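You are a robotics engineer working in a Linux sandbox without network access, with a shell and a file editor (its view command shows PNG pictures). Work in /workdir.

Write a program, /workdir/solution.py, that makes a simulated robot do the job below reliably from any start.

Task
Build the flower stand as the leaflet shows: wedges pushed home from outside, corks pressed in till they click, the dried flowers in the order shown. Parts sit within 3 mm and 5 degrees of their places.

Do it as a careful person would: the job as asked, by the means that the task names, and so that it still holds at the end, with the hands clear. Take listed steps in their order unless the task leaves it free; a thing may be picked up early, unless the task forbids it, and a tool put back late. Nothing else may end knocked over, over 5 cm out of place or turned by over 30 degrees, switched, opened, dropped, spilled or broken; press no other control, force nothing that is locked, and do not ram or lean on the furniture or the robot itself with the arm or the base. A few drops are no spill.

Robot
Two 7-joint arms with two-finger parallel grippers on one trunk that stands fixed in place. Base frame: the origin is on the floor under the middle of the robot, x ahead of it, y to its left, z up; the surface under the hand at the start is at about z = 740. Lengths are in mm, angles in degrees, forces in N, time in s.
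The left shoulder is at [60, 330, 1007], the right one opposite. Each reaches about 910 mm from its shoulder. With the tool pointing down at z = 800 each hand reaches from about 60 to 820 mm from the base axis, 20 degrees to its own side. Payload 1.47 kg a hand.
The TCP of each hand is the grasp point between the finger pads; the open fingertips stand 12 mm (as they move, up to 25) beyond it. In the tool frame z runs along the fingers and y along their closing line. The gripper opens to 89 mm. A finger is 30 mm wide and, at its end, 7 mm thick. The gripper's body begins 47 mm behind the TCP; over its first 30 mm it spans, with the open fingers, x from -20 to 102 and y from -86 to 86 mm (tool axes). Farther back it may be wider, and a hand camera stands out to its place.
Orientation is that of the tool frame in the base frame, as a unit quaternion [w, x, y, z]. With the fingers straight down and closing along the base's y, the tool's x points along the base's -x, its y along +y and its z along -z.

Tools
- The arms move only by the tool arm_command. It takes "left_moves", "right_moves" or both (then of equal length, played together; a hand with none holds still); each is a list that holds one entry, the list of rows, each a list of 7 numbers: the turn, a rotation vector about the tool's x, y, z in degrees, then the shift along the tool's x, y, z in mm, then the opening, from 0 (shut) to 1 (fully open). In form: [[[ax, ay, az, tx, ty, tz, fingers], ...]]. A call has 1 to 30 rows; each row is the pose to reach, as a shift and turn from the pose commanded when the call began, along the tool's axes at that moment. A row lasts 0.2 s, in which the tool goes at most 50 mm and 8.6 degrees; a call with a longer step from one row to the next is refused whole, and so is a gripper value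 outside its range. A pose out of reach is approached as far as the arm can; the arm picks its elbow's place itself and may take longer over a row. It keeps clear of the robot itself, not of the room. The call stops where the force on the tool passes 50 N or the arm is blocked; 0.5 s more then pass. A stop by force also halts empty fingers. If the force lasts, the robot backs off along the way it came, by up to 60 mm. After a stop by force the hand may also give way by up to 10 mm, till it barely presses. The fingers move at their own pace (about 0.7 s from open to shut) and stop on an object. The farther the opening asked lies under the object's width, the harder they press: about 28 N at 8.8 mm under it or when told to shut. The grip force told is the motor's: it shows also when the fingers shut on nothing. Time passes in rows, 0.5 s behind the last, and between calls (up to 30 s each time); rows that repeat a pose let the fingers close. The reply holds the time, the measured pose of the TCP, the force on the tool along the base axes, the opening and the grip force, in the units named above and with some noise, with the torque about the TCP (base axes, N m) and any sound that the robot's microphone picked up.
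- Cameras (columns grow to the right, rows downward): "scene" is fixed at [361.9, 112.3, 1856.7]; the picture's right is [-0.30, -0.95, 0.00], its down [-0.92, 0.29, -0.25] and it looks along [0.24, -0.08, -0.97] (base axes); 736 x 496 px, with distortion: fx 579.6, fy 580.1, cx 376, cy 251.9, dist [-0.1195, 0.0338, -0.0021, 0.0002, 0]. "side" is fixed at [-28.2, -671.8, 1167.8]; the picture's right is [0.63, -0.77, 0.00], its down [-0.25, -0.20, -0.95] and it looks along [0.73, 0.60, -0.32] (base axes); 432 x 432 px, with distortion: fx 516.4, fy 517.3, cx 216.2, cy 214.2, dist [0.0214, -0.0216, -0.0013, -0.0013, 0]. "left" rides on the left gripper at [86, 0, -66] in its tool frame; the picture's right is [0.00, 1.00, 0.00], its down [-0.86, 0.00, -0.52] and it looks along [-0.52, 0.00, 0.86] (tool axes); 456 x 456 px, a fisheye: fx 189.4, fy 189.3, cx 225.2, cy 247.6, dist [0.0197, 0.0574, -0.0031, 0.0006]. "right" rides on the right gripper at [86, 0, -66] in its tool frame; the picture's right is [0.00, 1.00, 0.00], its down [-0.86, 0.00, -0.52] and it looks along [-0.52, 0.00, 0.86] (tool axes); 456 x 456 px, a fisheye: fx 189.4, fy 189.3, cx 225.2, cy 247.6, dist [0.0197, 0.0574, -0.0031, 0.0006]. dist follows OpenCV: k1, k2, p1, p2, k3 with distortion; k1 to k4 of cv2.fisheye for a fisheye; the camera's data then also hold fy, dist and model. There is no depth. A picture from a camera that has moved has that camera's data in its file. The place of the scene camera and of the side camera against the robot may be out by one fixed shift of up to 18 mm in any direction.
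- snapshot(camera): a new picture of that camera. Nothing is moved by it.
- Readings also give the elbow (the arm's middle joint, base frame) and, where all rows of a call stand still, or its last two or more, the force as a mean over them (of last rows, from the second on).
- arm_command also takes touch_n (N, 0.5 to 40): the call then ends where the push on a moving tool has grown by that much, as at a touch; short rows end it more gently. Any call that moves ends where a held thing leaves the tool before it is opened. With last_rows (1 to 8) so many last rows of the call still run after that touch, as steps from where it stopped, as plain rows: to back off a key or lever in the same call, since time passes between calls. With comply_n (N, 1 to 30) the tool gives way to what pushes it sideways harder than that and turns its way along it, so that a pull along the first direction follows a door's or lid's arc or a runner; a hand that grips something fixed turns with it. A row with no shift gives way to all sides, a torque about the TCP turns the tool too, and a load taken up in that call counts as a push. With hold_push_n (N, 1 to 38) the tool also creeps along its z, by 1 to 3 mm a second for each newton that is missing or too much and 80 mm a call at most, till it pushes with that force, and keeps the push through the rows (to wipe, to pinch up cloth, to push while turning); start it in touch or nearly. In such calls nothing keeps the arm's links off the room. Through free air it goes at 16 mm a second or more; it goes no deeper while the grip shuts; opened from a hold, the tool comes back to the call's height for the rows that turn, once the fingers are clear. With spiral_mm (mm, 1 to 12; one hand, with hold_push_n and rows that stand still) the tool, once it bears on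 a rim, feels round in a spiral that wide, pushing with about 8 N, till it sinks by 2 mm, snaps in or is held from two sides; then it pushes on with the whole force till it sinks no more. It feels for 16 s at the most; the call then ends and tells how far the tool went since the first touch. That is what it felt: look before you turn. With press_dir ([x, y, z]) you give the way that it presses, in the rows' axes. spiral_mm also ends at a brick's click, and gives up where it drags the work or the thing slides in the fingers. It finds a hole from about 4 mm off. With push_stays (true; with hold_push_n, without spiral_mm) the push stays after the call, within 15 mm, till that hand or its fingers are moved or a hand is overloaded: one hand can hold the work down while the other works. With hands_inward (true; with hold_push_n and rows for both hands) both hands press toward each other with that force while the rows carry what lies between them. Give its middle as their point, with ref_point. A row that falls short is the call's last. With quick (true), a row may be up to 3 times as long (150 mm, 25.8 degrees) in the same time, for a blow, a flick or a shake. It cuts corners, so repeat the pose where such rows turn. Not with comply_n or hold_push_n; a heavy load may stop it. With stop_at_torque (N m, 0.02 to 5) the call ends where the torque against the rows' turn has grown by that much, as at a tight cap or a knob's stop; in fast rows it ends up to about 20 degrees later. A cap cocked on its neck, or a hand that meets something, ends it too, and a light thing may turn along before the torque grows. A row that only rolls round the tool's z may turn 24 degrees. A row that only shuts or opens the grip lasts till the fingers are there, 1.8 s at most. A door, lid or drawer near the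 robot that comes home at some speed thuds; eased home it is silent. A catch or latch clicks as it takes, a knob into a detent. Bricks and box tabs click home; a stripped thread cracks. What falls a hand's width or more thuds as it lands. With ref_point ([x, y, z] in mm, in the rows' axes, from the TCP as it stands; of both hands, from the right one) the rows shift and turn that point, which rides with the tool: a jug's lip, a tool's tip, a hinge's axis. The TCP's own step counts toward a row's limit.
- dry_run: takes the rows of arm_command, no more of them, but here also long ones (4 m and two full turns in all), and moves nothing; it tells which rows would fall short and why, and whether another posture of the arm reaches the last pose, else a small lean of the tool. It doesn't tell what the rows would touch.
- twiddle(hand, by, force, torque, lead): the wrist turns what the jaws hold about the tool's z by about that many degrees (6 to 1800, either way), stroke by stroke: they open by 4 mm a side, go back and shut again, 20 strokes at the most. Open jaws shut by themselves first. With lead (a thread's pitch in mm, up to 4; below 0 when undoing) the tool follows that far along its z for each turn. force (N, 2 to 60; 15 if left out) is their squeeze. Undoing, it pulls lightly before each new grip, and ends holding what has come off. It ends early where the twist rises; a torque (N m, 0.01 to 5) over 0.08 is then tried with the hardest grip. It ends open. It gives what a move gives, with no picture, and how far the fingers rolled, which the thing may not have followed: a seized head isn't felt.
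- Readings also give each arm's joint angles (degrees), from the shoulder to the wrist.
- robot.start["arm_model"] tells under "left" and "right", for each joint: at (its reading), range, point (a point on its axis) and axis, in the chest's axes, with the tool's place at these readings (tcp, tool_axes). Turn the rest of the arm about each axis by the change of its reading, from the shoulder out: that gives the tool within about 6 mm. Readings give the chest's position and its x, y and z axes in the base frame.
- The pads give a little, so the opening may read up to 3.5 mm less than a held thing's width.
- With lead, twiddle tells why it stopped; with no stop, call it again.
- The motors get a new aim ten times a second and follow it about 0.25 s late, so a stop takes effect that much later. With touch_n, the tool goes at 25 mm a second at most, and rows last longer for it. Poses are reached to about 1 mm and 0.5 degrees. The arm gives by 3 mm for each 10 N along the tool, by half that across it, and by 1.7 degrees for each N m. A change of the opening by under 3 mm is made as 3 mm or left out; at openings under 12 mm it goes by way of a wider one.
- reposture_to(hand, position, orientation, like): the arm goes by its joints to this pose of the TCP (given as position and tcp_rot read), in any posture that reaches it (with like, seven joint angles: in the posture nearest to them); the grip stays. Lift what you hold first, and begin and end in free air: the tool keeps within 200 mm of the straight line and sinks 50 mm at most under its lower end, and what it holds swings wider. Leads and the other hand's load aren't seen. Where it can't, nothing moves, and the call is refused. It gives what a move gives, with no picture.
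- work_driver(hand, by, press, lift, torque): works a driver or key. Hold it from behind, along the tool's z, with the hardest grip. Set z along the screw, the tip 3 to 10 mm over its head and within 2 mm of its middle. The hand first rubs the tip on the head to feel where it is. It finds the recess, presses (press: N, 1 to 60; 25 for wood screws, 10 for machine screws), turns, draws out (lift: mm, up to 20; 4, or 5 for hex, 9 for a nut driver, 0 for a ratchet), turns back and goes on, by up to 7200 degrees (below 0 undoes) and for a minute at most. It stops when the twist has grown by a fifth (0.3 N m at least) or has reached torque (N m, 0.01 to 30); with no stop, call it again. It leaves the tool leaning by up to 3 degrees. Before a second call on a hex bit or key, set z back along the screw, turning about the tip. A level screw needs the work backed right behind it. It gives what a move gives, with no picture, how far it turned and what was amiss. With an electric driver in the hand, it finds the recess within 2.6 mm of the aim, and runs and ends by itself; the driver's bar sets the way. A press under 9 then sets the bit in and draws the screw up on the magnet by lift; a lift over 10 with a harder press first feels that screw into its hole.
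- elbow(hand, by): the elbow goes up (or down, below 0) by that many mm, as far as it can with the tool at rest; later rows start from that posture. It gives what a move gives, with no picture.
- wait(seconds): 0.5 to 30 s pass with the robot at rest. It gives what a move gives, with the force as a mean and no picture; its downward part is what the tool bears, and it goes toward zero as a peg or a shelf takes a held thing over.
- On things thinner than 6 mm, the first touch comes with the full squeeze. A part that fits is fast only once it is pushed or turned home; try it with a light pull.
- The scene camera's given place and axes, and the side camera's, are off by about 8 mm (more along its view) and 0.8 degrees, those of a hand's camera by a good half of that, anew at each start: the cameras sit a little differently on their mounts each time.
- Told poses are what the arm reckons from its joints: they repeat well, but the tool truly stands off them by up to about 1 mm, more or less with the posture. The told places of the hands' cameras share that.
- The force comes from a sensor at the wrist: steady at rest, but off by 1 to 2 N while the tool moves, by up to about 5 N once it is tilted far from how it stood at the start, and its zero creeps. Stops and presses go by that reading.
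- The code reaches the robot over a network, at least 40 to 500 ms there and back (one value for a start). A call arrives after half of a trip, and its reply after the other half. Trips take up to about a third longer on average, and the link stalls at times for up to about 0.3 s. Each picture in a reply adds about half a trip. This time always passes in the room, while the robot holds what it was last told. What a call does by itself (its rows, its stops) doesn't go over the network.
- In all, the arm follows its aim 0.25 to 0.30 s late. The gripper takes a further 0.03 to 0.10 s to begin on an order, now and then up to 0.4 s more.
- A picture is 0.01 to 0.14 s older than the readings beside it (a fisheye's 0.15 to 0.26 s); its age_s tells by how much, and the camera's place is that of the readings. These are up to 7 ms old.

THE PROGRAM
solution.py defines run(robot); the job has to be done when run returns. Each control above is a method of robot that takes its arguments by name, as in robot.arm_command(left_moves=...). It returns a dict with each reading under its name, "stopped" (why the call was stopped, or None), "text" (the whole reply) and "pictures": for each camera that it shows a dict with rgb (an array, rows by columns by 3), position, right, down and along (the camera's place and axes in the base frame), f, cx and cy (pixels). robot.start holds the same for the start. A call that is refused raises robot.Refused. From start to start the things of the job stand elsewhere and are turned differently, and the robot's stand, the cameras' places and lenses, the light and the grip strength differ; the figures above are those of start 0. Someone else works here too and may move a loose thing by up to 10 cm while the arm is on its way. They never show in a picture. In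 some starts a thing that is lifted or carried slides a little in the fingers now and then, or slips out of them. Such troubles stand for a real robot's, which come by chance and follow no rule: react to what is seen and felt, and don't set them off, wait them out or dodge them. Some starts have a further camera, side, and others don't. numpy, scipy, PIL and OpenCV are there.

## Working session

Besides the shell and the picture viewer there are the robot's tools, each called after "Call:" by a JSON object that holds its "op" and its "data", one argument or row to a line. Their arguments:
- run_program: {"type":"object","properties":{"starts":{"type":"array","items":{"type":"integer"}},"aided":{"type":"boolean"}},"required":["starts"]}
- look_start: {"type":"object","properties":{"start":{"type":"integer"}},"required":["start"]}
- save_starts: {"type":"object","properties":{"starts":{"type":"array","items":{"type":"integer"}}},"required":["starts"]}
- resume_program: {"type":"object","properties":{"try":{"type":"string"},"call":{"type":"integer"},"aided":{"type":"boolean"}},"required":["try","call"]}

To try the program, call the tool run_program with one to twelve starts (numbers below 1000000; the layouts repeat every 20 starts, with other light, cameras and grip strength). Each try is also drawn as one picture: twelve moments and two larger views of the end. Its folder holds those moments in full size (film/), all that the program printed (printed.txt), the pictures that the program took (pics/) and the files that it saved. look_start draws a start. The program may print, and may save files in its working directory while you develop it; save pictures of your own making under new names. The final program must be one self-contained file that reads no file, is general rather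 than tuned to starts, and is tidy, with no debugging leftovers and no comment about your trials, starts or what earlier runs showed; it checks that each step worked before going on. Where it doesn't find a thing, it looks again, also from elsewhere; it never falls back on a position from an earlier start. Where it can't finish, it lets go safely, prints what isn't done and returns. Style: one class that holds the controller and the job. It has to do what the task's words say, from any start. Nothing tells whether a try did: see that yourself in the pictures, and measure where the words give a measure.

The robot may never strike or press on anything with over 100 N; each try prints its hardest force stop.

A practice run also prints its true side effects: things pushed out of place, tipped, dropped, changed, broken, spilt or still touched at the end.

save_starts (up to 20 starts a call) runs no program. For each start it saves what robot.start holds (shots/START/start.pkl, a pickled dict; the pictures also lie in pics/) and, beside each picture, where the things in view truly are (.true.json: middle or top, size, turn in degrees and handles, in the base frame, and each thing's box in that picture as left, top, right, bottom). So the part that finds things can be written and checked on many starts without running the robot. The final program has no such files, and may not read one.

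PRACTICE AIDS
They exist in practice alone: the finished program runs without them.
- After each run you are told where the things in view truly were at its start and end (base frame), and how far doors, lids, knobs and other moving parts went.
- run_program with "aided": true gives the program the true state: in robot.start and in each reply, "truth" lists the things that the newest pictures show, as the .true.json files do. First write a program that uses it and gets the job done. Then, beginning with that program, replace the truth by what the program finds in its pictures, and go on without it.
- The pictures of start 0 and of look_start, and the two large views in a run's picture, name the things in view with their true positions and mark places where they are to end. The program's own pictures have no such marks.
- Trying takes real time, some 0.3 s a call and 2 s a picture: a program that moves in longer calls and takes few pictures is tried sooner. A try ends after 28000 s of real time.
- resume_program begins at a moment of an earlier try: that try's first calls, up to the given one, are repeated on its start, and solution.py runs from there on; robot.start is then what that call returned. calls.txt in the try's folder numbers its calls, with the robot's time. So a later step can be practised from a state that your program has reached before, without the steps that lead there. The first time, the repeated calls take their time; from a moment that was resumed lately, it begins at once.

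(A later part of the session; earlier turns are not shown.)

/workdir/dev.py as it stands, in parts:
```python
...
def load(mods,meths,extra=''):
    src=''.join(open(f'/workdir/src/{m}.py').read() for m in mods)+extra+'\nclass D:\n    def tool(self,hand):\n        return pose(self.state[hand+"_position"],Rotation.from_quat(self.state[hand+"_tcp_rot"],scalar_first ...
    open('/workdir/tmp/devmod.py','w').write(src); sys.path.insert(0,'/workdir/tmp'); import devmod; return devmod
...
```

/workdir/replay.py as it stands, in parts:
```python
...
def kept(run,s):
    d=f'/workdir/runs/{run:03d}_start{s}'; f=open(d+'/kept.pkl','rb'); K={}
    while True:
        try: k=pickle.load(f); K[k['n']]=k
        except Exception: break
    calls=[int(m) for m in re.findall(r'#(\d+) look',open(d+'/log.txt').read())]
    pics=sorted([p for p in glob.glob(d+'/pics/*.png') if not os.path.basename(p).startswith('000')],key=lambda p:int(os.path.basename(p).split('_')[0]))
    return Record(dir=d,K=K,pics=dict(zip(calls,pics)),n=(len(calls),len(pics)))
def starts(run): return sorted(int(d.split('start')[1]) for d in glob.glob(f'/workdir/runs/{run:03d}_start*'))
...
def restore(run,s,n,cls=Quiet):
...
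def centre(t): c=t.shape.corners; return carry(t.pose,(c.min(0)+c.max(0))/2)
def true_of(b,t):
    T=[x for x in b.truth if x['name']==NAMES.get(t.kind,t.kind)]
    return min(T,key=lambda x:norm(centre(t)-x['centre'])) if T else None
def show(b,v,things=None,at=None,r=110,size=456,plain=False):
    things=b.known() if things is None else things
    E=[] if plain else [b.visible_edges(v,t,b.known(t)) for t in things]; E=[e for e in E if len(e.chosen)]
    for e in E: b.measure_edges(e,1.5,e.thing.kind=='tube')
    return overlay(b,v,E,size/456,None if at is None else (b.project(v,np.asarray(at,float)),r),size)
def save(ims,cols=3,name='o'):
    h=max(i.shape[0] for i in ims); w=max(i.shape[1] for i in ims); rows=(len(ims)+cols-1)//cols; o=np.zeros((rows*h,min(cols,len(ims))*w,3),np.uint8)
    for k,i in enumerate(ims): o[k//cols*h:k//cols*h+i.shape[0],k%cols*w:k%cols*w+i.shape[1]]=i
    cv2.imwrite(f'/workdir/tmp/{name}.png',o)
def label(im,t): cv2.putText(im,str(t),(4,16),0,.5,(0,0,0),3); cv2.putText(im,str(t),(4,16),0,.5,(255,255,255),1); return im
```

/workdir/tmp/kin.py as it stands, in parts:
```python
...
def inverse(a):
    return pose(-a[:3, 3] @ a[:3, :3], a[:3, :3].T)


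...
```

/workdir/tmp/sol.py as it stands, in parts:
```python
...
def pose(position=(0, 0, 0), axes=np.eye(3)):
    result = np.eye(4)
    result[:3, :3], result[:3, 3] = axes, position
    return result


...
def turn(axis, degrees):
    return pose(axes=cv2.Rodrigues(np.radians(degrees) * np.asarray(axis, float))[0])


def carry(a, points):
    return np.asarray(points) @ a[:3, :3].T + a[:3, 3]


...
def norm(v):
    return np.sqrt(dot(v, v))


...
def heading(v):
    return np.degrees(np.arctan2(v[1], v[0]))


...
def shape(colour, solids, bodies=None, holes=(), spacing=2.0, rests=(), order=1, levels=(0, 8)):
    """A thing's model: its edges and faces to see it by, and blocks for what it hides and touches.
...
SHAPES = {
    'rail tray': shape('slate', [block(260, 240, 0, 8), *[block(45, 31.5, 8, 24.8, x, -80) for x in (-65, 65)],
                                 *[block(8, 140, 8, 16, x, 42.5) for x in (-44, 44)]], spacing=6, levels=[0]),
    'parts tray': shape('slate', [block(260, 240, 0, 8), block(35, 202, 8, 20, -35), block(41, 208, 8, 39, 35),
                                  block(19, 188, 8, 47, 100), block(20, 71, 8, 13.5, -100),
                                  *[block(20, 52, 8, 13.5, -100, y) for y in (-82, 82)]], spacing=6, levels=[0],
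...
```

View /workdir/tmp/o.png

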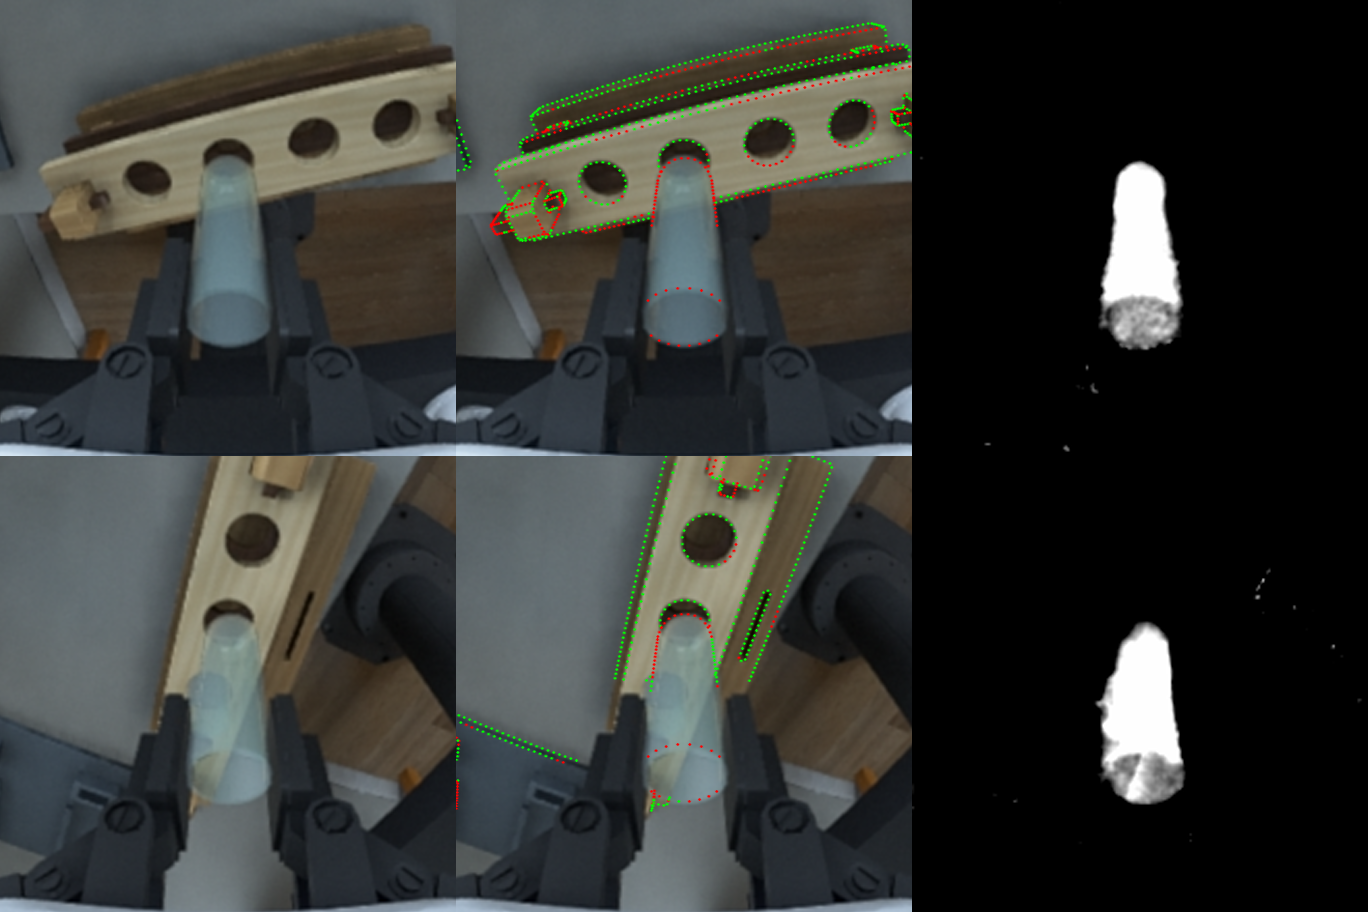

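```bash
cd /workdir; cat > tmp/prior.py <<'EOF'
from replay import *
run=int(sys.argv[1])
for s in starts(run):
    R=kept(run,s); last=None; out=[]
    for n,k in R.K.items():
        if k['tag']=='confirm': first=None
        if k['tag']=='sight' and k['load']:
            l=k['load']; t=Record(**k['things'][l['thing']]); t.shape=SHAPES[t.kind]
            new=first is None
            if new: first=l['taken']
            tool=[v for v in k['views'] if v['hand']==l['hand']][0]['tool']; t.pose=tool@inverse(first)
            b=Record(truth=[x for v in k['views'] for x in v['truth']]); T=true_of(b,t)
            if T is None: continue
            e=(np.array(T['centre'])-centre(t))@tool[:3,:3]; dt=T['tilt']-np.degrees(np.arccos(np.clip(t.pose[2,2],-1,1)))
            m=360/len(t.shape.symmetries); dy=(T['yaw']-heading(t.pose[:,0])+m/2)%m-m/2 if m>20 else 0
            if new or norm(e-last)>1.8: out.append(('| ' if new else '>')+(t.kind[:4] if new else '')+'k%d(%.1f %.1f %.1f t%.0f y%.0f)'%(n,*e,dt,dy)); last=e
    print(s,' '.join(out))
EOF
PYTHONPATH=. python3 tmp/prior.py 8
```

```text
Traceback (most recent call last):
  File "/workdir/tmp/prior.py", line 1, in <module>
    from replay import *
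  File "/workdir/replay.py", line 5, in <module>
    import numpy as np,cv2,build
ModuleNotFoundError: No module named 'cv2'
```

```bash
cd /workdir; echo $PYTHONPATH; cat > py <<'EOF'
#!/bin/bash
PYTHONPATH=/workdir:$PYTHONPATH exec python3 "$@"
EOF
chmod +x py; ./py tmp/prior.py 8
```

```text
22 | postk3(1.2 0.1 -0.4 t-0 y-0) | postk8(0.2 0.3 -0.5 t1 y0) | darkk11(-0.4 -0.5 -0.2 t-0 y-1) | palek14(0.2 -0.1 0.3 t-0 y1) | wedgk19(-0.4 0.3 -0.1 t0 y-0) | wedgk26(-1.1 -0.7 0.9 t-0 y-0) | tubek32(1.4 0.2 -0.6 t-0 y0) | tubek35(0.2 0.3 0.1 t1 y0)
24 | postk5(0.4 0.2 -0.4 t-0 y1) | postk11(-0.7 0.0 0.7 t-0 y1) | darkk16(0.1 0.1 0.2 t-0 y1) | palek19(-0.3 -0.1 0.1 t-0 y1) | wedgk28(-1.9 0.3 0.6 t-0 y-0) | wedgk36(-0.9 0.1 2.0 t2 y0) | tubek45(0.9 -0.2 -0.6 t1 y0) | tubek49(0.1 0.2 -0.5 t-0 y0) | tubek53(0.4 -0.3 0.5 t1 y0)
25 | postk3(0.6 -0.4 -0.6 t1 y0) | postk8(0.9 -1.1 -0.8 t-0 y-0) | darkk12(-1.2 0.8 -0.4 t-0 y-0) | palek15(-0.5 0.5 -0.2 t1 y0) | wedgk30(-1.4 0.2 -0.1 t1 y0) | wedgk39(-1.9 -0.6 0.2 t-0 y-0)
26 | postk3(0.3 -0.2 -0.3 t-0 y0) | postk9(0.9 0.9 -0.2 t-0 y-0) | darkk12(0.6 -0.1 0.7 t-0 y1) | palek16(-1.9 -0.0 0.2 t-0 y0) | wedgk21(-0.9 -0.4 -0.8 t-0 y-0) | wedgk35(-1.9 -0.1 0.4 t-0 y-0) | tubek42(1.2 0.0 0.2 t1 y0) >k45(4.1 -0.2 0.1 t4 y0)
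28 | postk3(0.8 -0.0 -1.0 t-0 y-0) | postk9(1.1 0.2 -0.3 t1 y0) >k10(0.9 0.3 -2.6 t0 y-0) >k12(2.3 0.7 -1.0 t4 y0) | darkk15(-0.1 -0.1 0.1 t1 y0) | palek18(-0.4 -0.3 0.6 t1 y-0) | wedgk23(0.3 -0.8 0.2 t1 y0) | wedgk33(-0.7 -0.1 -0.3 t1 y-1) | tubek41(0.3 0.2 0.1 t1 y0)
30 | postk3(1.4 -0.2 -0.5 t-0 y-0) | postk8(0.7 -0.1 -1.1 t1 y1) | darkk11(0.3 0.0 0.2 t-0 y0) | palek14(-0.0 -0.5 -0.5 t-0 y-0) | wedgk19(0.6 0.1 -0.3 t1 y0)
31 | postk3(0.7 0.3 -1.2 t1 y0) | postk8(0.9 -1.5 0.1 t-0 y-0) | darkk11(-0.5 0.0 -0.4 t-0 y-0) | palek14(-0.8 -0.2 -0.1 t-0 y-0) | wedgk21(-1.4 0.1 0.6 t1 y-0) | wedgk27(-2.3 0.5 1.4 t1 y-0) | tubek40(-0.0 0.7 -0.1 t-0 y0) | tubek44(0.3 -0.3 -0.1 t1 y0)
32 | postk6(-0.2 -0.1 1.1 t1 y-1) | postk15(-0.0 0.1 0.6 t1 y0) | darkk24(0.4 -0.2 -0.0 t-0 y-0) | palek29(-0.2 -0.1 0.8 t-0 y0) | wedgk37(-1.4 0.3 0.6 t-0 y0) | wedgk52(0.6 -0.2 1.0 t1 y1) | tubek62(0.1 -0.5 2.4 t4 y0) | tubek68(0.1 -0.3 -0.1 t1 y0) | tubek71(1.2 -0.3 -0.0 t1 y0)
33 | postk3(1.3 0.1 -0.3 t1 y0) | postk8(0.4 0.2 -0.9 t-0 y0) | darkk11(0.3 -0.0 0.4 t-0 y0) | palek14(-0.3 -0.3 -0.3 t-0 y0) >k16(-0.6 -0.5 -2.1 t9 y0)
37 | postk4(-0.5 -0.6 -0.2 t1 y0) | postk12(-0.4 0.3 -0.4 t-0 y0) | darkk15(-0.5 0.6 0.2 t1 y-0) | palek18(-0.5 0.2 0.3 t-0 y-0) | wedgk23(0.0 -0.6 0.3 t1 y-0) | wedgk29(0.9 0.7 1.1 t0 y0)
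39 | postk3(-0.0 0.2 -0.1 t-0 y-0) | postk9(-0.8 0.0 -0.2 t1 y-0) | darkk13(0.1 0.3 0.7 t-0 y-1) | palek16(-0.4 0.1 -0.1 t-0 y-0) | wedgk21(-0.1 -0.4 0.2 t-0 y-1) | wedgk37(-0.5 0.2 -0.1 t1 y-0) | tubek45(2.1 0.0 -0.8 t1 y0) | tubek48(-0.8 -1.1 -0.1 t1 y0) | tubek51(2.9 -0.5 0.9 t-0 y0)
120 | postk3(-0.4 0.1 -0.7 t1 y0) | postk9(0.9 -0.5 -0.7 t-0 y0) | darkk13(-0.6 -1.3 0.0 t-0 y0) | palek16(-0.4 -1.1 0.5 t-0 y0) | wedgk21(-0.3 -0.2 0.1 t0 y-0) | wedgk27(0.6 0.5 -1.3 t2 y0) | tubek36(1.7 -0.5 -0.9 t-0 y0) | tubek40(-0.2 -0.6 0.3 t0 y0) | tubek44(1.9 0.6 -1.3 t3 y0) | tubek47(2.8 0.3 -0.4 t1 y0) | tubek54(-0.2 0.6 0.1 t1 y0) >k60(-1.0 -2.0 0.0 t1 y0)
```

```bash
cd /workdir; ./lg.py 8 30 225 268; echo ======; ./lg.py 8 37 280 304; echo =====; ./lg.py 8 25 440 462
```

```text
227 #86 r r23 [691.5 -352.3 865.5] l0 w 88.8
#87Lr 229 #88 r r1 [691.6 -352. 890.1] l0 w 88.8
232 #89 r repost [702.9 -366.2 905.5] l25 w 88.8
234 #90 r r5 [703.5 -365. 831.2] l25 w 88.8
#91Lr  k17 search wedge 63 51 [710.7 -351.8 750.] fill 0.43 edges 0.57 True
 inspect cork LOST | cork LOST | wedge (710.7 -351.8 750.0) y-155 t0L ERR[-0.3 0.2 0.0 y0 t0]
 PLAN wedge right seat 0 cost 6.8 grasp 11 [711. -352. 750.]
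239 #92 r r9 [675.1 -368.9 829.5] l15 w 11.5
#93Lr  k18 confirm wedge edges 0.49 fill 0.26 moved 1.1
 confirm wedge (711.7 -351.3 750.1) y-155 t0L ERR[0.7 0.7 0.1 y-0 t0]
244 #94 r r14 t3 [691. -361.6 769.9] l15 w 11.5
245 #95 r r1 [690.8 -361.7 769.8] l15 w 6.4
247 #96 r r5 [690.3 -361. 814.8] l15 w 6.4
253 #97 r r24 [644.4 -57.1 862.5] l15 w 5.9
#98Lr  k19 slid 0.22 0.41 [0.6 -0.9 1.2] [-0. -1. -0.]
 sight 0.68 0.67 SLID moved 1.1 plin 0.73/134 pale 0.19/2 dark 0.53/43 post 0.34/11 wedg 0.41/6
 sight plinth (543.3 66.5 751.1) y-57 t0L ERR[-1.7 -0.5 0.1 y0 t0] | wedge (632.2 -38.1 844.1) y-57 t1L ERR[0.2 -0.1 1.1 y-0 t-0]
256 #99 r r4 t4 [639.8 -47.8 860.6] l16 F [1.4, -2.0, 1.5] w 6.4
#100Lr  k20 slid 0.30 0.35 [0.4 -0.6 0.8] [-0. 0.7 0.]
 sight 0.61 0.61 0.60 moved 0.7 plin 0.74/138 pale 0.03/1 dark 0.29/47 post 0.26/12 wedg 0.30/6
 sight plinth (543.5 67.2 751.1) y-57 t0L ERR[-0.5 0.2 0.1 y-0 t0] | wedge (627.4 -28.8 842.3) y-57 t0L ERR[0.4 0.2 1.3 y-1 t-1]
 wedge out 19.3 0
258 #101 r r3 t4 [632.7 -36.5 860.6] l16 F [1.9, -0.8, 1.6] w 6.4
261 #102 r r7 [641.3 -50.1 916.9] l16 w 12.0
#103Lr  k21 sight 0.34 0.61 moved 13.8 plin 0.70/132 pale 0.73/59 dark 0.47/52 post 0.40/34 post 0.40/16 wedg 0.40/46
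 sight plinth (535.9 78.7 751.2) y-57 t0L ERR[-0.1 -0.3 0.2 y0 t0] | wedge (615.5 -10.3 840.8) y-57 t1L ERR[-84.5 7.7 97.8 y115 t-89]
 check wedg 0.40/-0.76
267 #104 r r18 [611.7 -4.4 909.] l0 w 58.5
#105Lr  k22 sight 0.59 0.58 moved 1.1 plin 0.54/93 pale 0.82/229 dark 0.40/68 post 0.40/64 post 0.56/40 wedg 0.14/70
 sight plinth (535.9 77.6 751.2) y-57 t0L ERR[-0.1 -1.4 0.2 y-0 t0] | wedge (613.1 -8.2 840.9) y-57 t0L ERR[-86.9 9.8 97.9 y115 t-90]
 check wedg 0.14/-0.82
 SETBACK the wedge is not in its seat
======
280 #129 r r7 [481.6 153.7 929.6] l0 w 58.0
 pinched 30.0
#130Lr  k27 sight 0.61 0.60 moved 0.5 plin 0.47/68 pale 0.77/212 dark 0.36/50 post 0.39/49 post 0.53/37 wedg 0.44/74
 sight plinth (541.5 58.5 751.3) y-49 t0L ERR[-0.5 0.5 0.3 y0 t0] | wedge (484.9 151.2 840.3) y131 t1 ERR[-1.1 0.2 0.3 y0 t1]
 check wedg 0.44/0.23
 PLAN wedge right seat 0 cost 17.2 grasp 3 [574. -236. 759.]
287 #131 r r25 [573.4 -254.3 841.] l0 w 12.0
#132Lr  k28 confirm wedge edges 0.56 fill 0.58 moved 0.7
 confirm wedge (573.8 -235.9 758.9) y-94 t0 ERR[-0.2 1.1 0.9 y-0 t0]
290 #133 r r13 t3 [571.9 -253.6 780.9] l0 w 12.0
291 #134 r r1 [571.9 -253.7 780.9] l0 w 6.1
293 #135 r r5 [571.9 -253.9 826.2] l0 w 6.1
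294 #136 r r4 [572.7 -253.9 901.6] l0 w 6.1
296 #137 r repost [655.7 -44.5 914.5] l0 w 6.1
297 #138 r r4 [656.8 -45.2 864.1] l1 w 6.1
#139Lr  k29 slid 0.19 0.13 [0. -0. 0.2] [-0. -1.8 0.]
 sight 0.66 0.65 moved 1.0 plin 0.71/92 pale 0.13/1 dark 0.34/12 post 0.29/3 wedg 0.19/8
 sight plinth (540.8 59.2 751.1) y-48 t0L ERR[-1.2 1.2 0.1 y1 t0] | wedge (645.1 -32.0 841.9) y-49 t1 ERR[0.1 1.0 0.9 y-0 t-0]
298 #140 r r1 [655.4 -43.5 864.7] l0 w 6.1
#141Lr  k30 slid 0.04 0.14 [0. -0. 0.3] [-0. -3.1 -0.]
 sight 0.63 0.62 moved 0.8 plin 0.67/102 pale 0.28/2 dark 0.44/12 post 0.31/3 wedg 0.04/8
 sight plinth (541.3 58.7 751.0) y-49 t0L ERR[-0.7 0.7 0.0 y0 t0] | wedge (643.6 -30.1 842.8) y-49 t0 ERR[-0.4 0.9 0.8 y0 t0]
300 #142 r r4 t4 [649.4 -36.6 864.2] l0 F [1.2, -2.1, 1.4] w 6.1
#143Lr  k31 slid 0.05 0.11 [-1.5 1.6 2.6] [0. 1.7 -0.]
 sight 0.55 0.37 0.54 moved 1.4 plin 0.69/105 pale 0.00/3 dark 0.14/24 post 0.25/8 wedg 0.05/6
 sight plinth (540.4 59.7 751.0) y-49 t0L ERR[-1.6 0.7 0.0 y0 t0] | wedge (637.7 -23.3 842.1) y-49 t0 ERR[-0.3 0.7 1.1 y0 t-1]
 wedge out 19.8 0
302 #144 r r3 t4 [640.8 -26.3 863.9] l0 F [0.4, -2.1, 2.6] w 6.1
304 #145 r r7 [639.6 -25.5 922.6] l0 w 12.0
#146Lr  k32 sight 0.22 0.54 moved 13.6 plin 0.65/112 pale 0.68/64 dark 0.43/46 post 0.36/14 post 0.36/20 wedg 0.12/9 wedg 0.26/54
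 sight plinth (531.4 69.9 751.2) y-48 t0L ERR[-0.6 0.9 0.2 y-0 t0] | wedge (622.2 -4.8 840.9) y-48 t0 ERR[-41.8 15.2 90.9 y152 t0]
 check wedg 0.26/-0.75
 SETBACK the wedge is not in its seat
=====
440 #184 l r23 [460.7 -5.3 832.3] l0 w 16.1
#185Ll  k29 confirm wedge edges 0.69 fill 0.64 moved 3.3
 confirm wedge (445.3 -1.2 750.0) y-23 t0L ERR[1.3 -1.2 -0.0 y-0 t0]
443 #186 l r13 t3 [462.6 -8.3 772.3] l0 w 16.1
444 #187 l r1 [462.6 -7.8 772.2] l0 w 6.0
446 #188 l r5 [462.1 -7.8 817.5] l0 w 6.0
447 #189 l r4 [462.5 -8.2 893.1] l0 w 6.0
450 #190 l repost [660.9 -19.6 914.5] l0 w 6.0
451 #191 l r4 [660.7 -20.4 865.2] l0 w 6.0
#192Ll  k30 slid 0.28 0.34 [-0.2 0.2 -0.] [0. 1.3 0.]
 sight 0.68 0.67 moved 1.9 plin 0.71/87 dark 0.32/8 post 0.01/3 wedg 0.28/4
 sight plinth (540.9 80.2 751.1) y-47 t0L ERR[-1.1 -0.8 0.1 y0 t0] | wedge (648.1 -6.9 842.9) y-47 t0L ERR[1.1 -0.9 -0.1 y-0 t-1]
452 #193 l r4 t4 [652.4 -11.2 864.3] l0 F [0.7, -1.6, 0.1] w 6.0
#194Ll  k31 slid 0.19 0.13 [-0.8 0.9 1.6] [0. -1.4 0.]
 sight 0.62 0.63 0.62 moved 2.2 plin 0.71/98 dark 0.21/17 post 0.07/5 wedg 0.19/3
 sight plinth (539.4 81.8 751.0) y-46 t0L ERR[-0.6 -1.2 -0.0 y1 t0] | wedge (639.7 2.1 841.9) y-47 t0L ERR[0.7 -0.9 -0.1 y0 t-1]
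 wedge out 20.0 0
454 #195 l r3 t4 [642.7 -1.9 863.1] l0 w 6.0
456 #196 l r7 [643.1 -1.8 922.9] l0 w 16.1
#197Ll  k32 sight 0.26 0.62 moved 13.2 plin 0.70/110 pale 0.70/69 dark 0.47/46 post 0.53/37 wedg 0.39/54
 sight plinth (530.4 91.4 751.1) y-47 t0L ERR[0.4 -0.6 0.1 y0 t0] | wedge (623.2 19.4 840.8) y-47 t0L ERR[-42.8 93.4 97.8 y-152 t-90]
 check wedg 0.39/-0.75
461 #198 l r18 [632.2 35. 906.9] l15 w 58.1
#199Ll  k33 sight 0.58 0.57 moved 0.6 plin 0.58/142 pale 0.77/259 dark 0.41/138 post 0.54/65 post 0.50/62 wedg 0.10/66
 sight plinth (531.0 91.2 751.0) y-47 t0L ERR[1.0 -0.8 0.0 y0 t0] | wedge (622.6 20.5 840.6) y-47 t0L ERR[-43.4 94.5 97.6 y-152 t-90]
 check wedg 0.10/-0.85
 SETBACK the wedge is not in its seat
```

```bash
cd /workdir; cat > tmp/wtruth.py <<'EOF'
from replay import *
run=int(sys.argv[1])
for s in map(int,sys.argv[2:]):
  for n,k in kept(run,s).K.items():
    if k['tag']=='sight' and k['load'] and k['things'][k['load']['thing']]['kind']=='wedge':
        T=k['views'][0]['truth']; P=[t for t in T if t['name']=='stand plinth']
        if not P: continue
        P=P[0]; F=inverse(pose((*P['centre'][:2],740))@turn(Z,P['yaw'])); tool=k['views'][0]['tool']
        o=[]
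        for nm in ('wedge','stepped post','pale rail'):
            c=[t for t in T if t['name']==nm]
            if c:
                t=min(c,key=lambda t:norm(tool[:3,3]-t['centre'])); o.append('%s %s y%d t%d'%(nm[:4],carry(F,t['centre']).round(1),(t['yaw']-P['yaw']+90)%180-90,t['tilt']))
        print(s,n,'guess' if k['more']['guesses'] else '     ',P['centre'][:2],' | '.join(o),'F',k['state'][k['load']['hand']+'_wrist_force'])
EOF
./py tmp/wtruth.py 8 30 37 25 22 24 26 28 31 32 39 120
```

```text
30 19       [545.0, 67.0] wedg [135.4  15.8 103. ] y0 t1 | step [104.1  17.1  60. ] y0 t0 | pale [-0.2 18.  85. ] y0 t0 F [0.4, 0.7, -0.1]
30 20 guess [544.0, 67.0] wedg [125.7  17.3 101. ] y1 t1 | step [101.   17.9  60. ] y0 t4 | pale [-4.7 18.5 86. ] y0 t0 F [1.4, -2.0, 1.5]
37 23       [542.0, 58.0] wedg [-134.5   17.5  104. ] y0 t1 | step [-104.    17.5   60. ] y0 t0 | pale [ 0.1 18.4 85. ] y0 t0 F [-0.7, 0.1, 0.4]
37 24 guess [542.0, 58.0] wedg [-124.6   18.2  101. ] y0 t1 | step [-104.    17.5   60. ] y0 t0 | pale [ 0.1 18.4 85. ] y0 t0 F [-0.6, 0.0, 0.4]
37 29       [542.0, 58.0] wedg [136.3  18.  101. ] y0 t1 | step [103.6  18.6  60. ] y0 t0 | pale [-0.5 17.7 85. ] y0 t0 F [-0.4, 0.1, 0.2]
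37 30       [542.0, 58.0] wedg [134.1  18.6 102. ] y0 t0 | step [103.6  18.6  60. ] y0 t0 | pale [-0.5 17.7 85. ] y0 t0 F [-0.4, 0.0, 0.2]
37 31 guess [542.0, 59.0] wedg [125.6  18.  101. ] y0 t1 | step [100.8  18.4  60. ] y0 t4 | pale [-4.8 17.4 86. ] y0 t0 F [1.2, -2.1, 1.4]
25 30       [542.0, 81.0] wedg [135.2  17.5 103. ] y0 t1 | step [104.1  17.8  60. ] y0 t0 | pale [ 0.1 17.7 85. ] y0 t0 F [-0.3, 0.2, 0.3]
25 31 guess [540.0, 83.0] wedg [126.   17.8 102. ] y0 t1 | step [100.5  18.4  60. ] y0 t4 | pale [-4.9 18.2 86. ] y0 t0 F [0.7, -1.6, 0.1]
25 39       [530.0, 92.0] wedg [137.3  18.2 102. ] y0 t0 | step [104.   19.2  60. ] y0 t0 | pale [ 0.  19.1 85. ] y0 t0 F [0.0, -0.4, 0.6]
25 40 guess [530.0, 92.0] wedg [126.   19.3 103. ] y0 t0 | step [104.   19.2  60. ] y0 t0 | pale [ 0.  19.1 85. ] y0 t0 F [-0.2, -0.4, 0.3]
22 19       [509.0, -38.0] wedg [135.1  17.8 103. ] y0 t1 | step [103.9  19.2  60. ] y0 t0 | pale [ 0.2 18.2 85. ] y0 t0 F [0.0, 0.1, 0.1]
22 20       [509.0, -38.0] wedg [133.3  19.1 103. ] y1 t1 | step [103.9  19.2  60. ] y0 t0 | pale [ 0.2 18.2 85. ] y0 t0 F [0.1, 0.3, 0.3]
22 21 guess [509.0, -38.0] wedg [122.2  19.1 101. ] y1 t1 | step [103.9  19.2  60. ] y0 t0 | pale [ 0.2 18.2 85. ] y0 t0 F [-0.2, 0.1, 0.2]
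22 26       [509.0, -38.0] wedg [-133.2   16.4  103. ] y0 t0 | step [-104.6   17.4   60. ] y0 t0 | pale [ 0.2 18.2 85. ] y0 t0 F [0.1, 0.0, 0.3]
22 27 guess [509.0, -38.0] wedg [-122.8   17.6  101. ] y1 t0 | step [-104.4   18.4   60. ] y0 t0 | pale [ 0.2 18.2 85. ] y0 t0 F [0.2, 0.1, 0.1]
24 28       [517.0, 94.0] wedg [-133.2   17.1  102. ] y0 t0 | step [-104.9   17.6   60. ] y0 t0 | pale [ 0.  17.5 85. ] y0 t0 F [-0.2, -0.2, -0.7]
24 29 guess [517.0, 94.0] wedg [-122.4   17.6  101. ] y0 t0 | step [-104.9   17.6   60. ] y0 t0 | pale [ 0.  17.5 85. ] y0 t0 F [-0.2, -0.1, -0.7]
24 36       [517.0, 94.0] wedg [135.2  19.1 102. ] y0 t2 | step [103.3  18.5  60. ] y0 t0 | pale [ 0.5 18.4 85. ] y0 t0 F [-0.2, -0.2, -0.5]
24 37 guess [517.0, 94.0] wedg [125.2  18.1 100. ] y0 t2 | step [103.3  18.5  60. ] y0 t0 | pale [ 0.  17.5 85. ] y0 t0 F [0.1, -0.3, -0.3]
26 21       [522.0, 22.0] wedg [-135.3   18.7  103. ] y0 t0 | step [-103.7   17.3   60. ] y0 t0 | pale [ 0.5 18.  85. ] y0 t0 F [0.2, 0.2, -0.6]
26 22 guess [522.0, 22.0] wedg [-123.    17.2  103. ] y0 t0 | step [-103.7   17.3   60. ] y0 t0 | pale [ 0.5 18.  85. ] y0 t0 F [0.4, 0.4, -0.5]
26 35       [522.0, 22.0] wedg [134.7  19.  102. ] y0 t0 | step [104.3  17.8  60. ] y0 t0 | pale [ 0.5 18.  85. ] y0 t0 F [-0.4, 0.6, -0.7]
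26 36 guess [522.0, 22.0] wedg [122.7  18.2 101. ] y0 t0 | step [104.3  17.8  60. ] y0 t0 | pale [ 0.5 18.  85. ] y0 t0 F [-0.4, 0.3, -0.4]
28 23       [543.0, 71.0] wedg [-135.4   17.   103. ] y1 t1 | step [-104.3   17.2   60. ] y0 t0 | pale [-1.  18.4 85. ] y1 t0 F [0.1, 0.0, 0.0]
28 24 guess [543.0, 71.0] wedg [-123.4   16.9  100. ] y0 t1 | step [-104.3   17.2   60. ] y1 t0 | pale [-1.  18.4 85. ] y1 t0 F [0.1, 0.2, -0.1]
28 33       [543.0, 71.0] wedg [133.5  19.7 102. ] y0 t1 | step [103.1  18.9  60. ] y0 t0 | pale [-0.2 17.7 85. ] y1 t0 F [-0.3, 0.4, -0.3]
28 34 guess [543.0, 71.0] wedg [122.9  18.5 101. ] y0 t0 | step [103.8  18.2  60. ] y0 t0 | pale [ 0.5 18.4 85. ] y0 t0 F [-0.2, 0.2, -0.5]
31 21       [530.0, 69.0] wedg [136.4  18.1 101. ] y0 t1 | step [103.8  18.4  60. ] y0 t0 | pale [-0.4 18.4 85. ] y0 t0 F [0.3, 0.2, -0.1]
31 22 guess [530.0, 69.0] wedg [124.4  18.8 101. ] y0 t1 | step [103.8  18.4  60. ] y0 t0 | pale [-0.4 18.4 85. ] y0 t0 F [0.0, -0.2, -0.6]
31 27       [530.0, 69.0] wedg [-133.7   19.   101. ] y0 t1 | step [-104.7   18.3   60. ] y0 t0 | pale [-0.4 18.4 85. ] y0 t0 F [0.2, -0.1, -0.6]
31 28 guess [530.0, 69.0] wedg [-121.7   18.3  100. ] y0 t1 | step [-104.7   18.3   60. ] y0 t0 | pale [ 0.4 17.9 85. ] y0 t0 F [0.4, 0.1, -0.4]
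32 37       [561.0, -77.0] wedg [-135.6   19.7  102. ] y0 t0 | step [-104.5   18.9   60. ] y0 t0 | pale [-0.8 18.2 85. ] y0 t0 F [-0.2, 0.0, 0.1]
32 38 guess [561.0, -77.0] wedg [-126.7   18.6  101. ] y0 t0 | step [-104.5   18.9   60. ] y0 t0 | pale [-0.8 18.2 85. ] y0 t0 F [0.0, -0.2, 0.3]
32 52       [562.0, -78.0] wedg [134.7  19.  102. ] y1 t1 | step [103.5  18.3  60. ] y1 t0 | pale [-0.1 18.1 85. ] y1 t0 F [0.3, 0.1, 0.1]
32 53 guess [562.0, -78.0] wedg [123.7  19.2 101. ] y1 t1 | step [103.5  18.3  60. ] y1 t0 | pale [-0.1 18.1 85. ] y1 t0 F [0.0, 0.3, 0.2]
39 21       [476.0, 90.0] wedg [134.7  18.6 102. ] y0 t0 | step [103.5  18.8  60. ] y1 t0 | pale [-0.2 18.1 85. ] y0 t0 F [0.1, 0.1, -0.5]
39 22 guess [476.0, 90.0] wedg [124.7  18.3 102. ] y0 t0 | step [103.6  17.8  60. ] y1 t0 | pale [-0.2 18.1 85. ] y0 t0 F [0.1, 0.2, -0.1]
39 37       [476.0, 91.0] wedg [-135.    16.7  102. ] y0 t1 | step [-103.9   17.5   60. ] y0 t0 | pale [-0.2 18.1 85. ] y0 t0 F [0.6, 0.2, 0.2]
39 38 guess [476.0, 91.0] wedg [-123.    17.1  102. ] y0 t0 | step [-103.9   17.5   60. ] y0 t0 | pale [-0.2 18.1 85. ] y0 t0 F [0.5, 0.1, 0.3]
120 21       [529.0, 26.0] wedg [135.2  18.  102. ] y0 t0 | step [103.6  18.3  60. ] y0 t0 | pale [-1.1 18.4 85. ] y0 t0 F [-0.6, 0.0, 0.2]
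120 22 guess [529.0, 26.0] wedg [122.6  18.1 102. ] y0 t0 | step [103.6  18.3  60. ] y0 t0 | pale [-1.1 18.4 85. ] y0 t0 F [-0.8, 0.0, 0.1]
120 27       [529.0, 26.0] wedg [-135.2   19.   101. ] y0 t2 | step [-104.8   18.1   60. ] y0 t0 | pale [-0.1 18.  85. ] y0 t0 F [-0.5, 0.1, 0.3]
120 28       [529.0, 26.0] wedg [-134.2   18.7  103. ] y0 t1 | step [-104.8   18.1   60. ] y0 t0 | pale [-0.1 18.  85. ] y0 t0 F [-0.8, -0.2, 0.4]
120 29 guess [529.0, 26.0] wedg [-122.5   18.9  102. ] y0 t2 | step [-103.5   18.7   60. ] y0 t1 | pale [-0.1 18.  85. ] y0 t0 F [-0.5, 0.3, 0.0]
```

```bash
cd /workdir; ./py - <<'EOF'
from replay import *
ims=[]
for s,ns in ((30,(19,20,21)),(25,(30,31,32)),(22,(20,21,22))):
  for n in ns:
    b,V,k=restore(8,s,n); v=V[0]; 
    if b.load: at=carry(b.load.thing.pose,(-18,0,5))
    ims+=[label(show(b,v,at=at,r=60,size=400,plain=True),f'{s} k{n}')]
save(ims)
EOF
```

```text
(no output)
```

View /workdir/tmp/o.png

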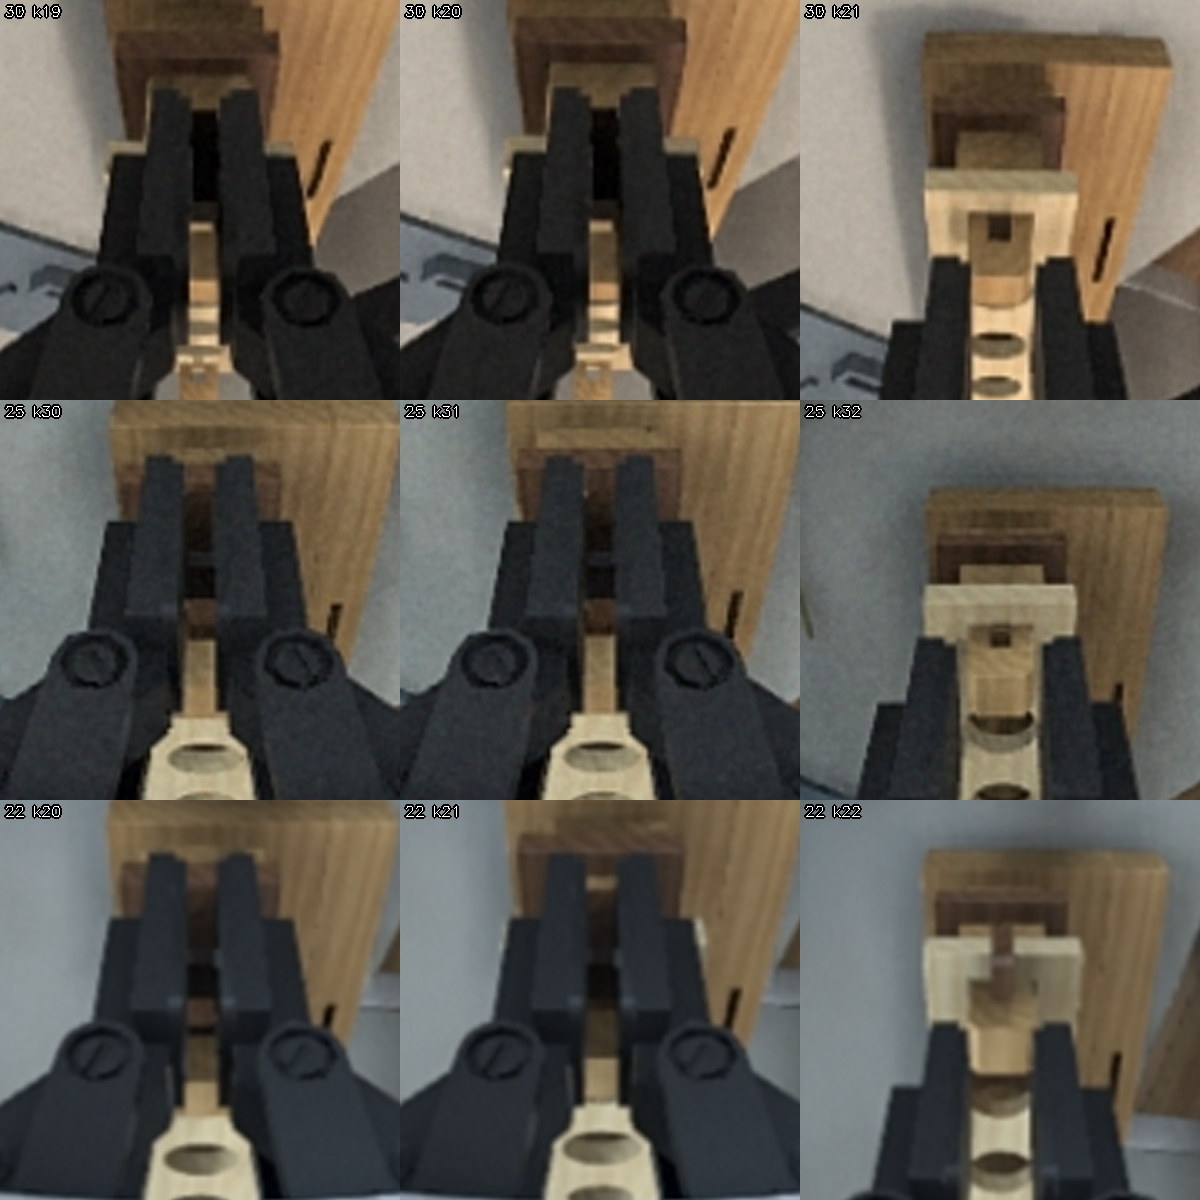

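```bash
cd /workdir; ./lg.py 8 39 238 330 | grep -v "sight plinth"; echo ======; ./lg.py 8 24 425 480 | grep -v "sight plinth"
```

```text
238 #105 r r23 [476.4 -64.5 865.2] l0 w 6.1
#106Lr  k21 slid 0.55 0.57 [-0.1 -1.1 -0.9] [0. -1.3 -0.]
 sight 0.69 0.68 moved 1.0 plin 0.73/55 pale 0.75/92 post 0.45/55 wedg 0.55/23
240 #107 r r4 t4 [477.6 -54.5 865.7] l1 w 6.1
#108Lr  k22 slid 0.25 0.27 [0. -0.4 -0.2] [0. -0.7 -0.]
 sight 0.67 0.45 0.66 moved 0.4 plin 0.73/58 pale 0.73/101 post 0.44/57 wedg 0.25/9
 wedge out 16.9 0
241 #109 r r2 t4 [478.5 -44.6 864.8] l1 w 6.1
244 #110 r r7 [478.9 -45.1 925.] l1 w 15.9
#111Lr  k23 sight 0.79 0.78 moved 0.2 plin 0.82/70 pale 0.86/137 post 0.44/35 wedg 0.51/32
 check wedg 0.51/0.03
249 #112 r r18 [481.3 -23.6 909.5] l0 w 58.3
#113Lr  k24 sight 0.61 0.60 moved 0.5 plin 0.47/94 pale 0.76/235 dark 0.36/64 post 0.55/41 post 0.43/69 wedg 0.55/62
 check wedg 0.55/0.29
252 #114 r r10 t4 [480.5 -22.3 869.5] l0 w 58.3
258 #115 r r1 [480.5 -22.7 869.6] l0 w 35.1
260 #116 r r7 [480.3 -22.1 929.4] l0 w 58.0
 pinched 35.1
 SETBACK the wedge is not home
262 #117 r r5 [479.7 -22.8 909.] l0 w 58.0
#118Lr  k25 sight 0.60 0.59 moved 1.2 plin 0.45/88 pale 0.77/230 dark 0.41/59 post 0.54/37 post 0.42/61 wedg 0.46/71
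 check wedg 0.46/0.30
264 #119 r r9 t4 [481.1 -21.6 869.7] l0 w 58.0
270 #120 r r1 [481. -21.7 870.] l0 w 29.9
273 #121 r r7 [481.1 -22. 930.4] l0 w 58.0
 pinched 29.9
#122Lr  k26 sight 0.61 0.60 moved 0.4 plin 0.46/69 pale 0.75/213 dark 0.44/50 post 0.53/36 post 0.40/64 wedg 0.52/68
 check wedg 0.52/-0.10
 way out wedge 3785 [2.6] []
 PLAN wedge right seat None cost 28.3 grasp 68 loose [451. -167. 743.] park [433. -168. 740.]
281 #123 r r9 [433. -185.7 825.7] l0 w 22.0
#124Lr  k27 confirm wedge edges 0.60 fill 0.63 moved 0.4
 confirm wedge (451.1 -166.2 743.0) y-69 t90L ERR[0.1 -0.2 0.0 y0 t0]
285 #125 r r12 t3 [434.1 -186.1 766.5] l0 w 22.0
286 #126 r r1 [434.2 -186.1 766.6] l0 w 0.0
288 #127 r r7 [434.7 -186.6 826.2] l0 w 22.0
 SETBACK the fingers missed the wedge
294 #128 r r23 [454.8 -175.6 825.] l0 w 22.0
299 #129 r r22 [470.7 -166. 797.9] l0 w 22.0
#130Lr 305 #131 r r26 [436. -178.8 798.7] l0 w 22.0
#132Lr 310 #133 r r22 [459.4 -179.9 823.9] l25 w 22.0
#134Lr  k28 search wedge 111 78 [455.5 -164.6 744.1] fill 0.80 edges 0.54 False
 inspect wedge (455.5 -164.6 744.1) y-71 t94 ERR[0.5 -0.6 1.1 y0 t4]
 way out wedge 3891 [2.9] []
 PLAN wedge right seat None cost 35.0 grasp 68 loose [456. -165. 744.] park [438. -219. 740.]
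317 #135 r r14 [437.5 -180.8 826.4] l0 w 22.0
#136Lr  k29 confirm wedge edges 0.57 fill 0.65 moved 0.3
 confirm wedge (455.2 -164.6 744.1) y-71 t94 ERR[0.2 -0.6 1.1 y0 t4]
321 #137 r r13 t3 [437.7 -180.4 766.9] l0 w 22.0
322 #138 r r1 [437.7 -180.5 767.] l0 w 0.0
324 #139 r r7 [437.7 -180. 827.8] l0 w 22.0
 SETBACK the fingers missed the wedge
327 #140 r r12 [439.7 -151.8 798.7] l0 w 22.0
#141Lr 
======
426 #176 r r7 [600. -10.4 924.] l0 w 16.0
#177Lr  k38 sight 0.78 0.78 moved 1.1 plin 0.80/69 pale 0.85/133 post 0.55/31 wedg 0.41/32
 check wedg 0.41/0.38
430 #178 r repost [259.8 -479.8 1080.] l0 w 16.0
435 #179 l r23 [588.3 8.1 909.3] l0 w 59.6
#180Ll  k39 sight 0.64 0.64 moved 1.0 plin 0.52/84 pale 0.78/231 dark 0.50/58 post 0.48/62 post 0.53/36 wedg 0.38/19 wedg 0.51/62
 check wedg 0.51/0.52
438 #181 l r10 t4 [589.2 8.4 868.9] l0 w 59.6
444 #182 l r1 [589.1 8. 869.8] l1 F [0.3, -1.3, 2.0] w 34.0
446 #183 l r7 [588.5 8.8 929.2] l0 w 58.0
 pinched 34.0
 SETBACK the wedge is not home
448 #184 l r5 [589.6 8.3 909.3] l0 w 58.0
#185Ll  k40 sight 0.63 0.62 moved 2.6 plin 0.52/86 pale 0.78/231 dark 0.53/60 post 0.43/61 post 0.51/35 wedg 0.30/18 wedg 0.46/70
 check wedg 0.46/0.59
451 #186 l r10 t4 [587.8 10.8 868.6] l0 w 58.0
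457 #187 l r1 [587.7 10.3 868.5] l0 w 30.0
459 #188 l r7 [587.7 9.5 928.5] l0 w 58.0
 pinched 30.0
#189Ll  k41 sight 0.67 0.66 moved 0.3 plin 0.67/124 pale 0.78/209 dark 0.45/49 post 0.50/62 post 0.50/35 wedg 0.33/19 wedg 0.58/71
 check wedg 0.58/0.19
465 #190 r r22 [406.7 -544.1 1006.1] l15 w 16.0
470 #191 r r22 [530.4 -501. 913.5] l25 w 16.0
#192Lr 476 #193 r r25 [548.7 -532.5 875.2] l0 w 16.0
#194Lr 478 #195 r r1 [548.9 -532.5 899.8] l0 w 16.0
```

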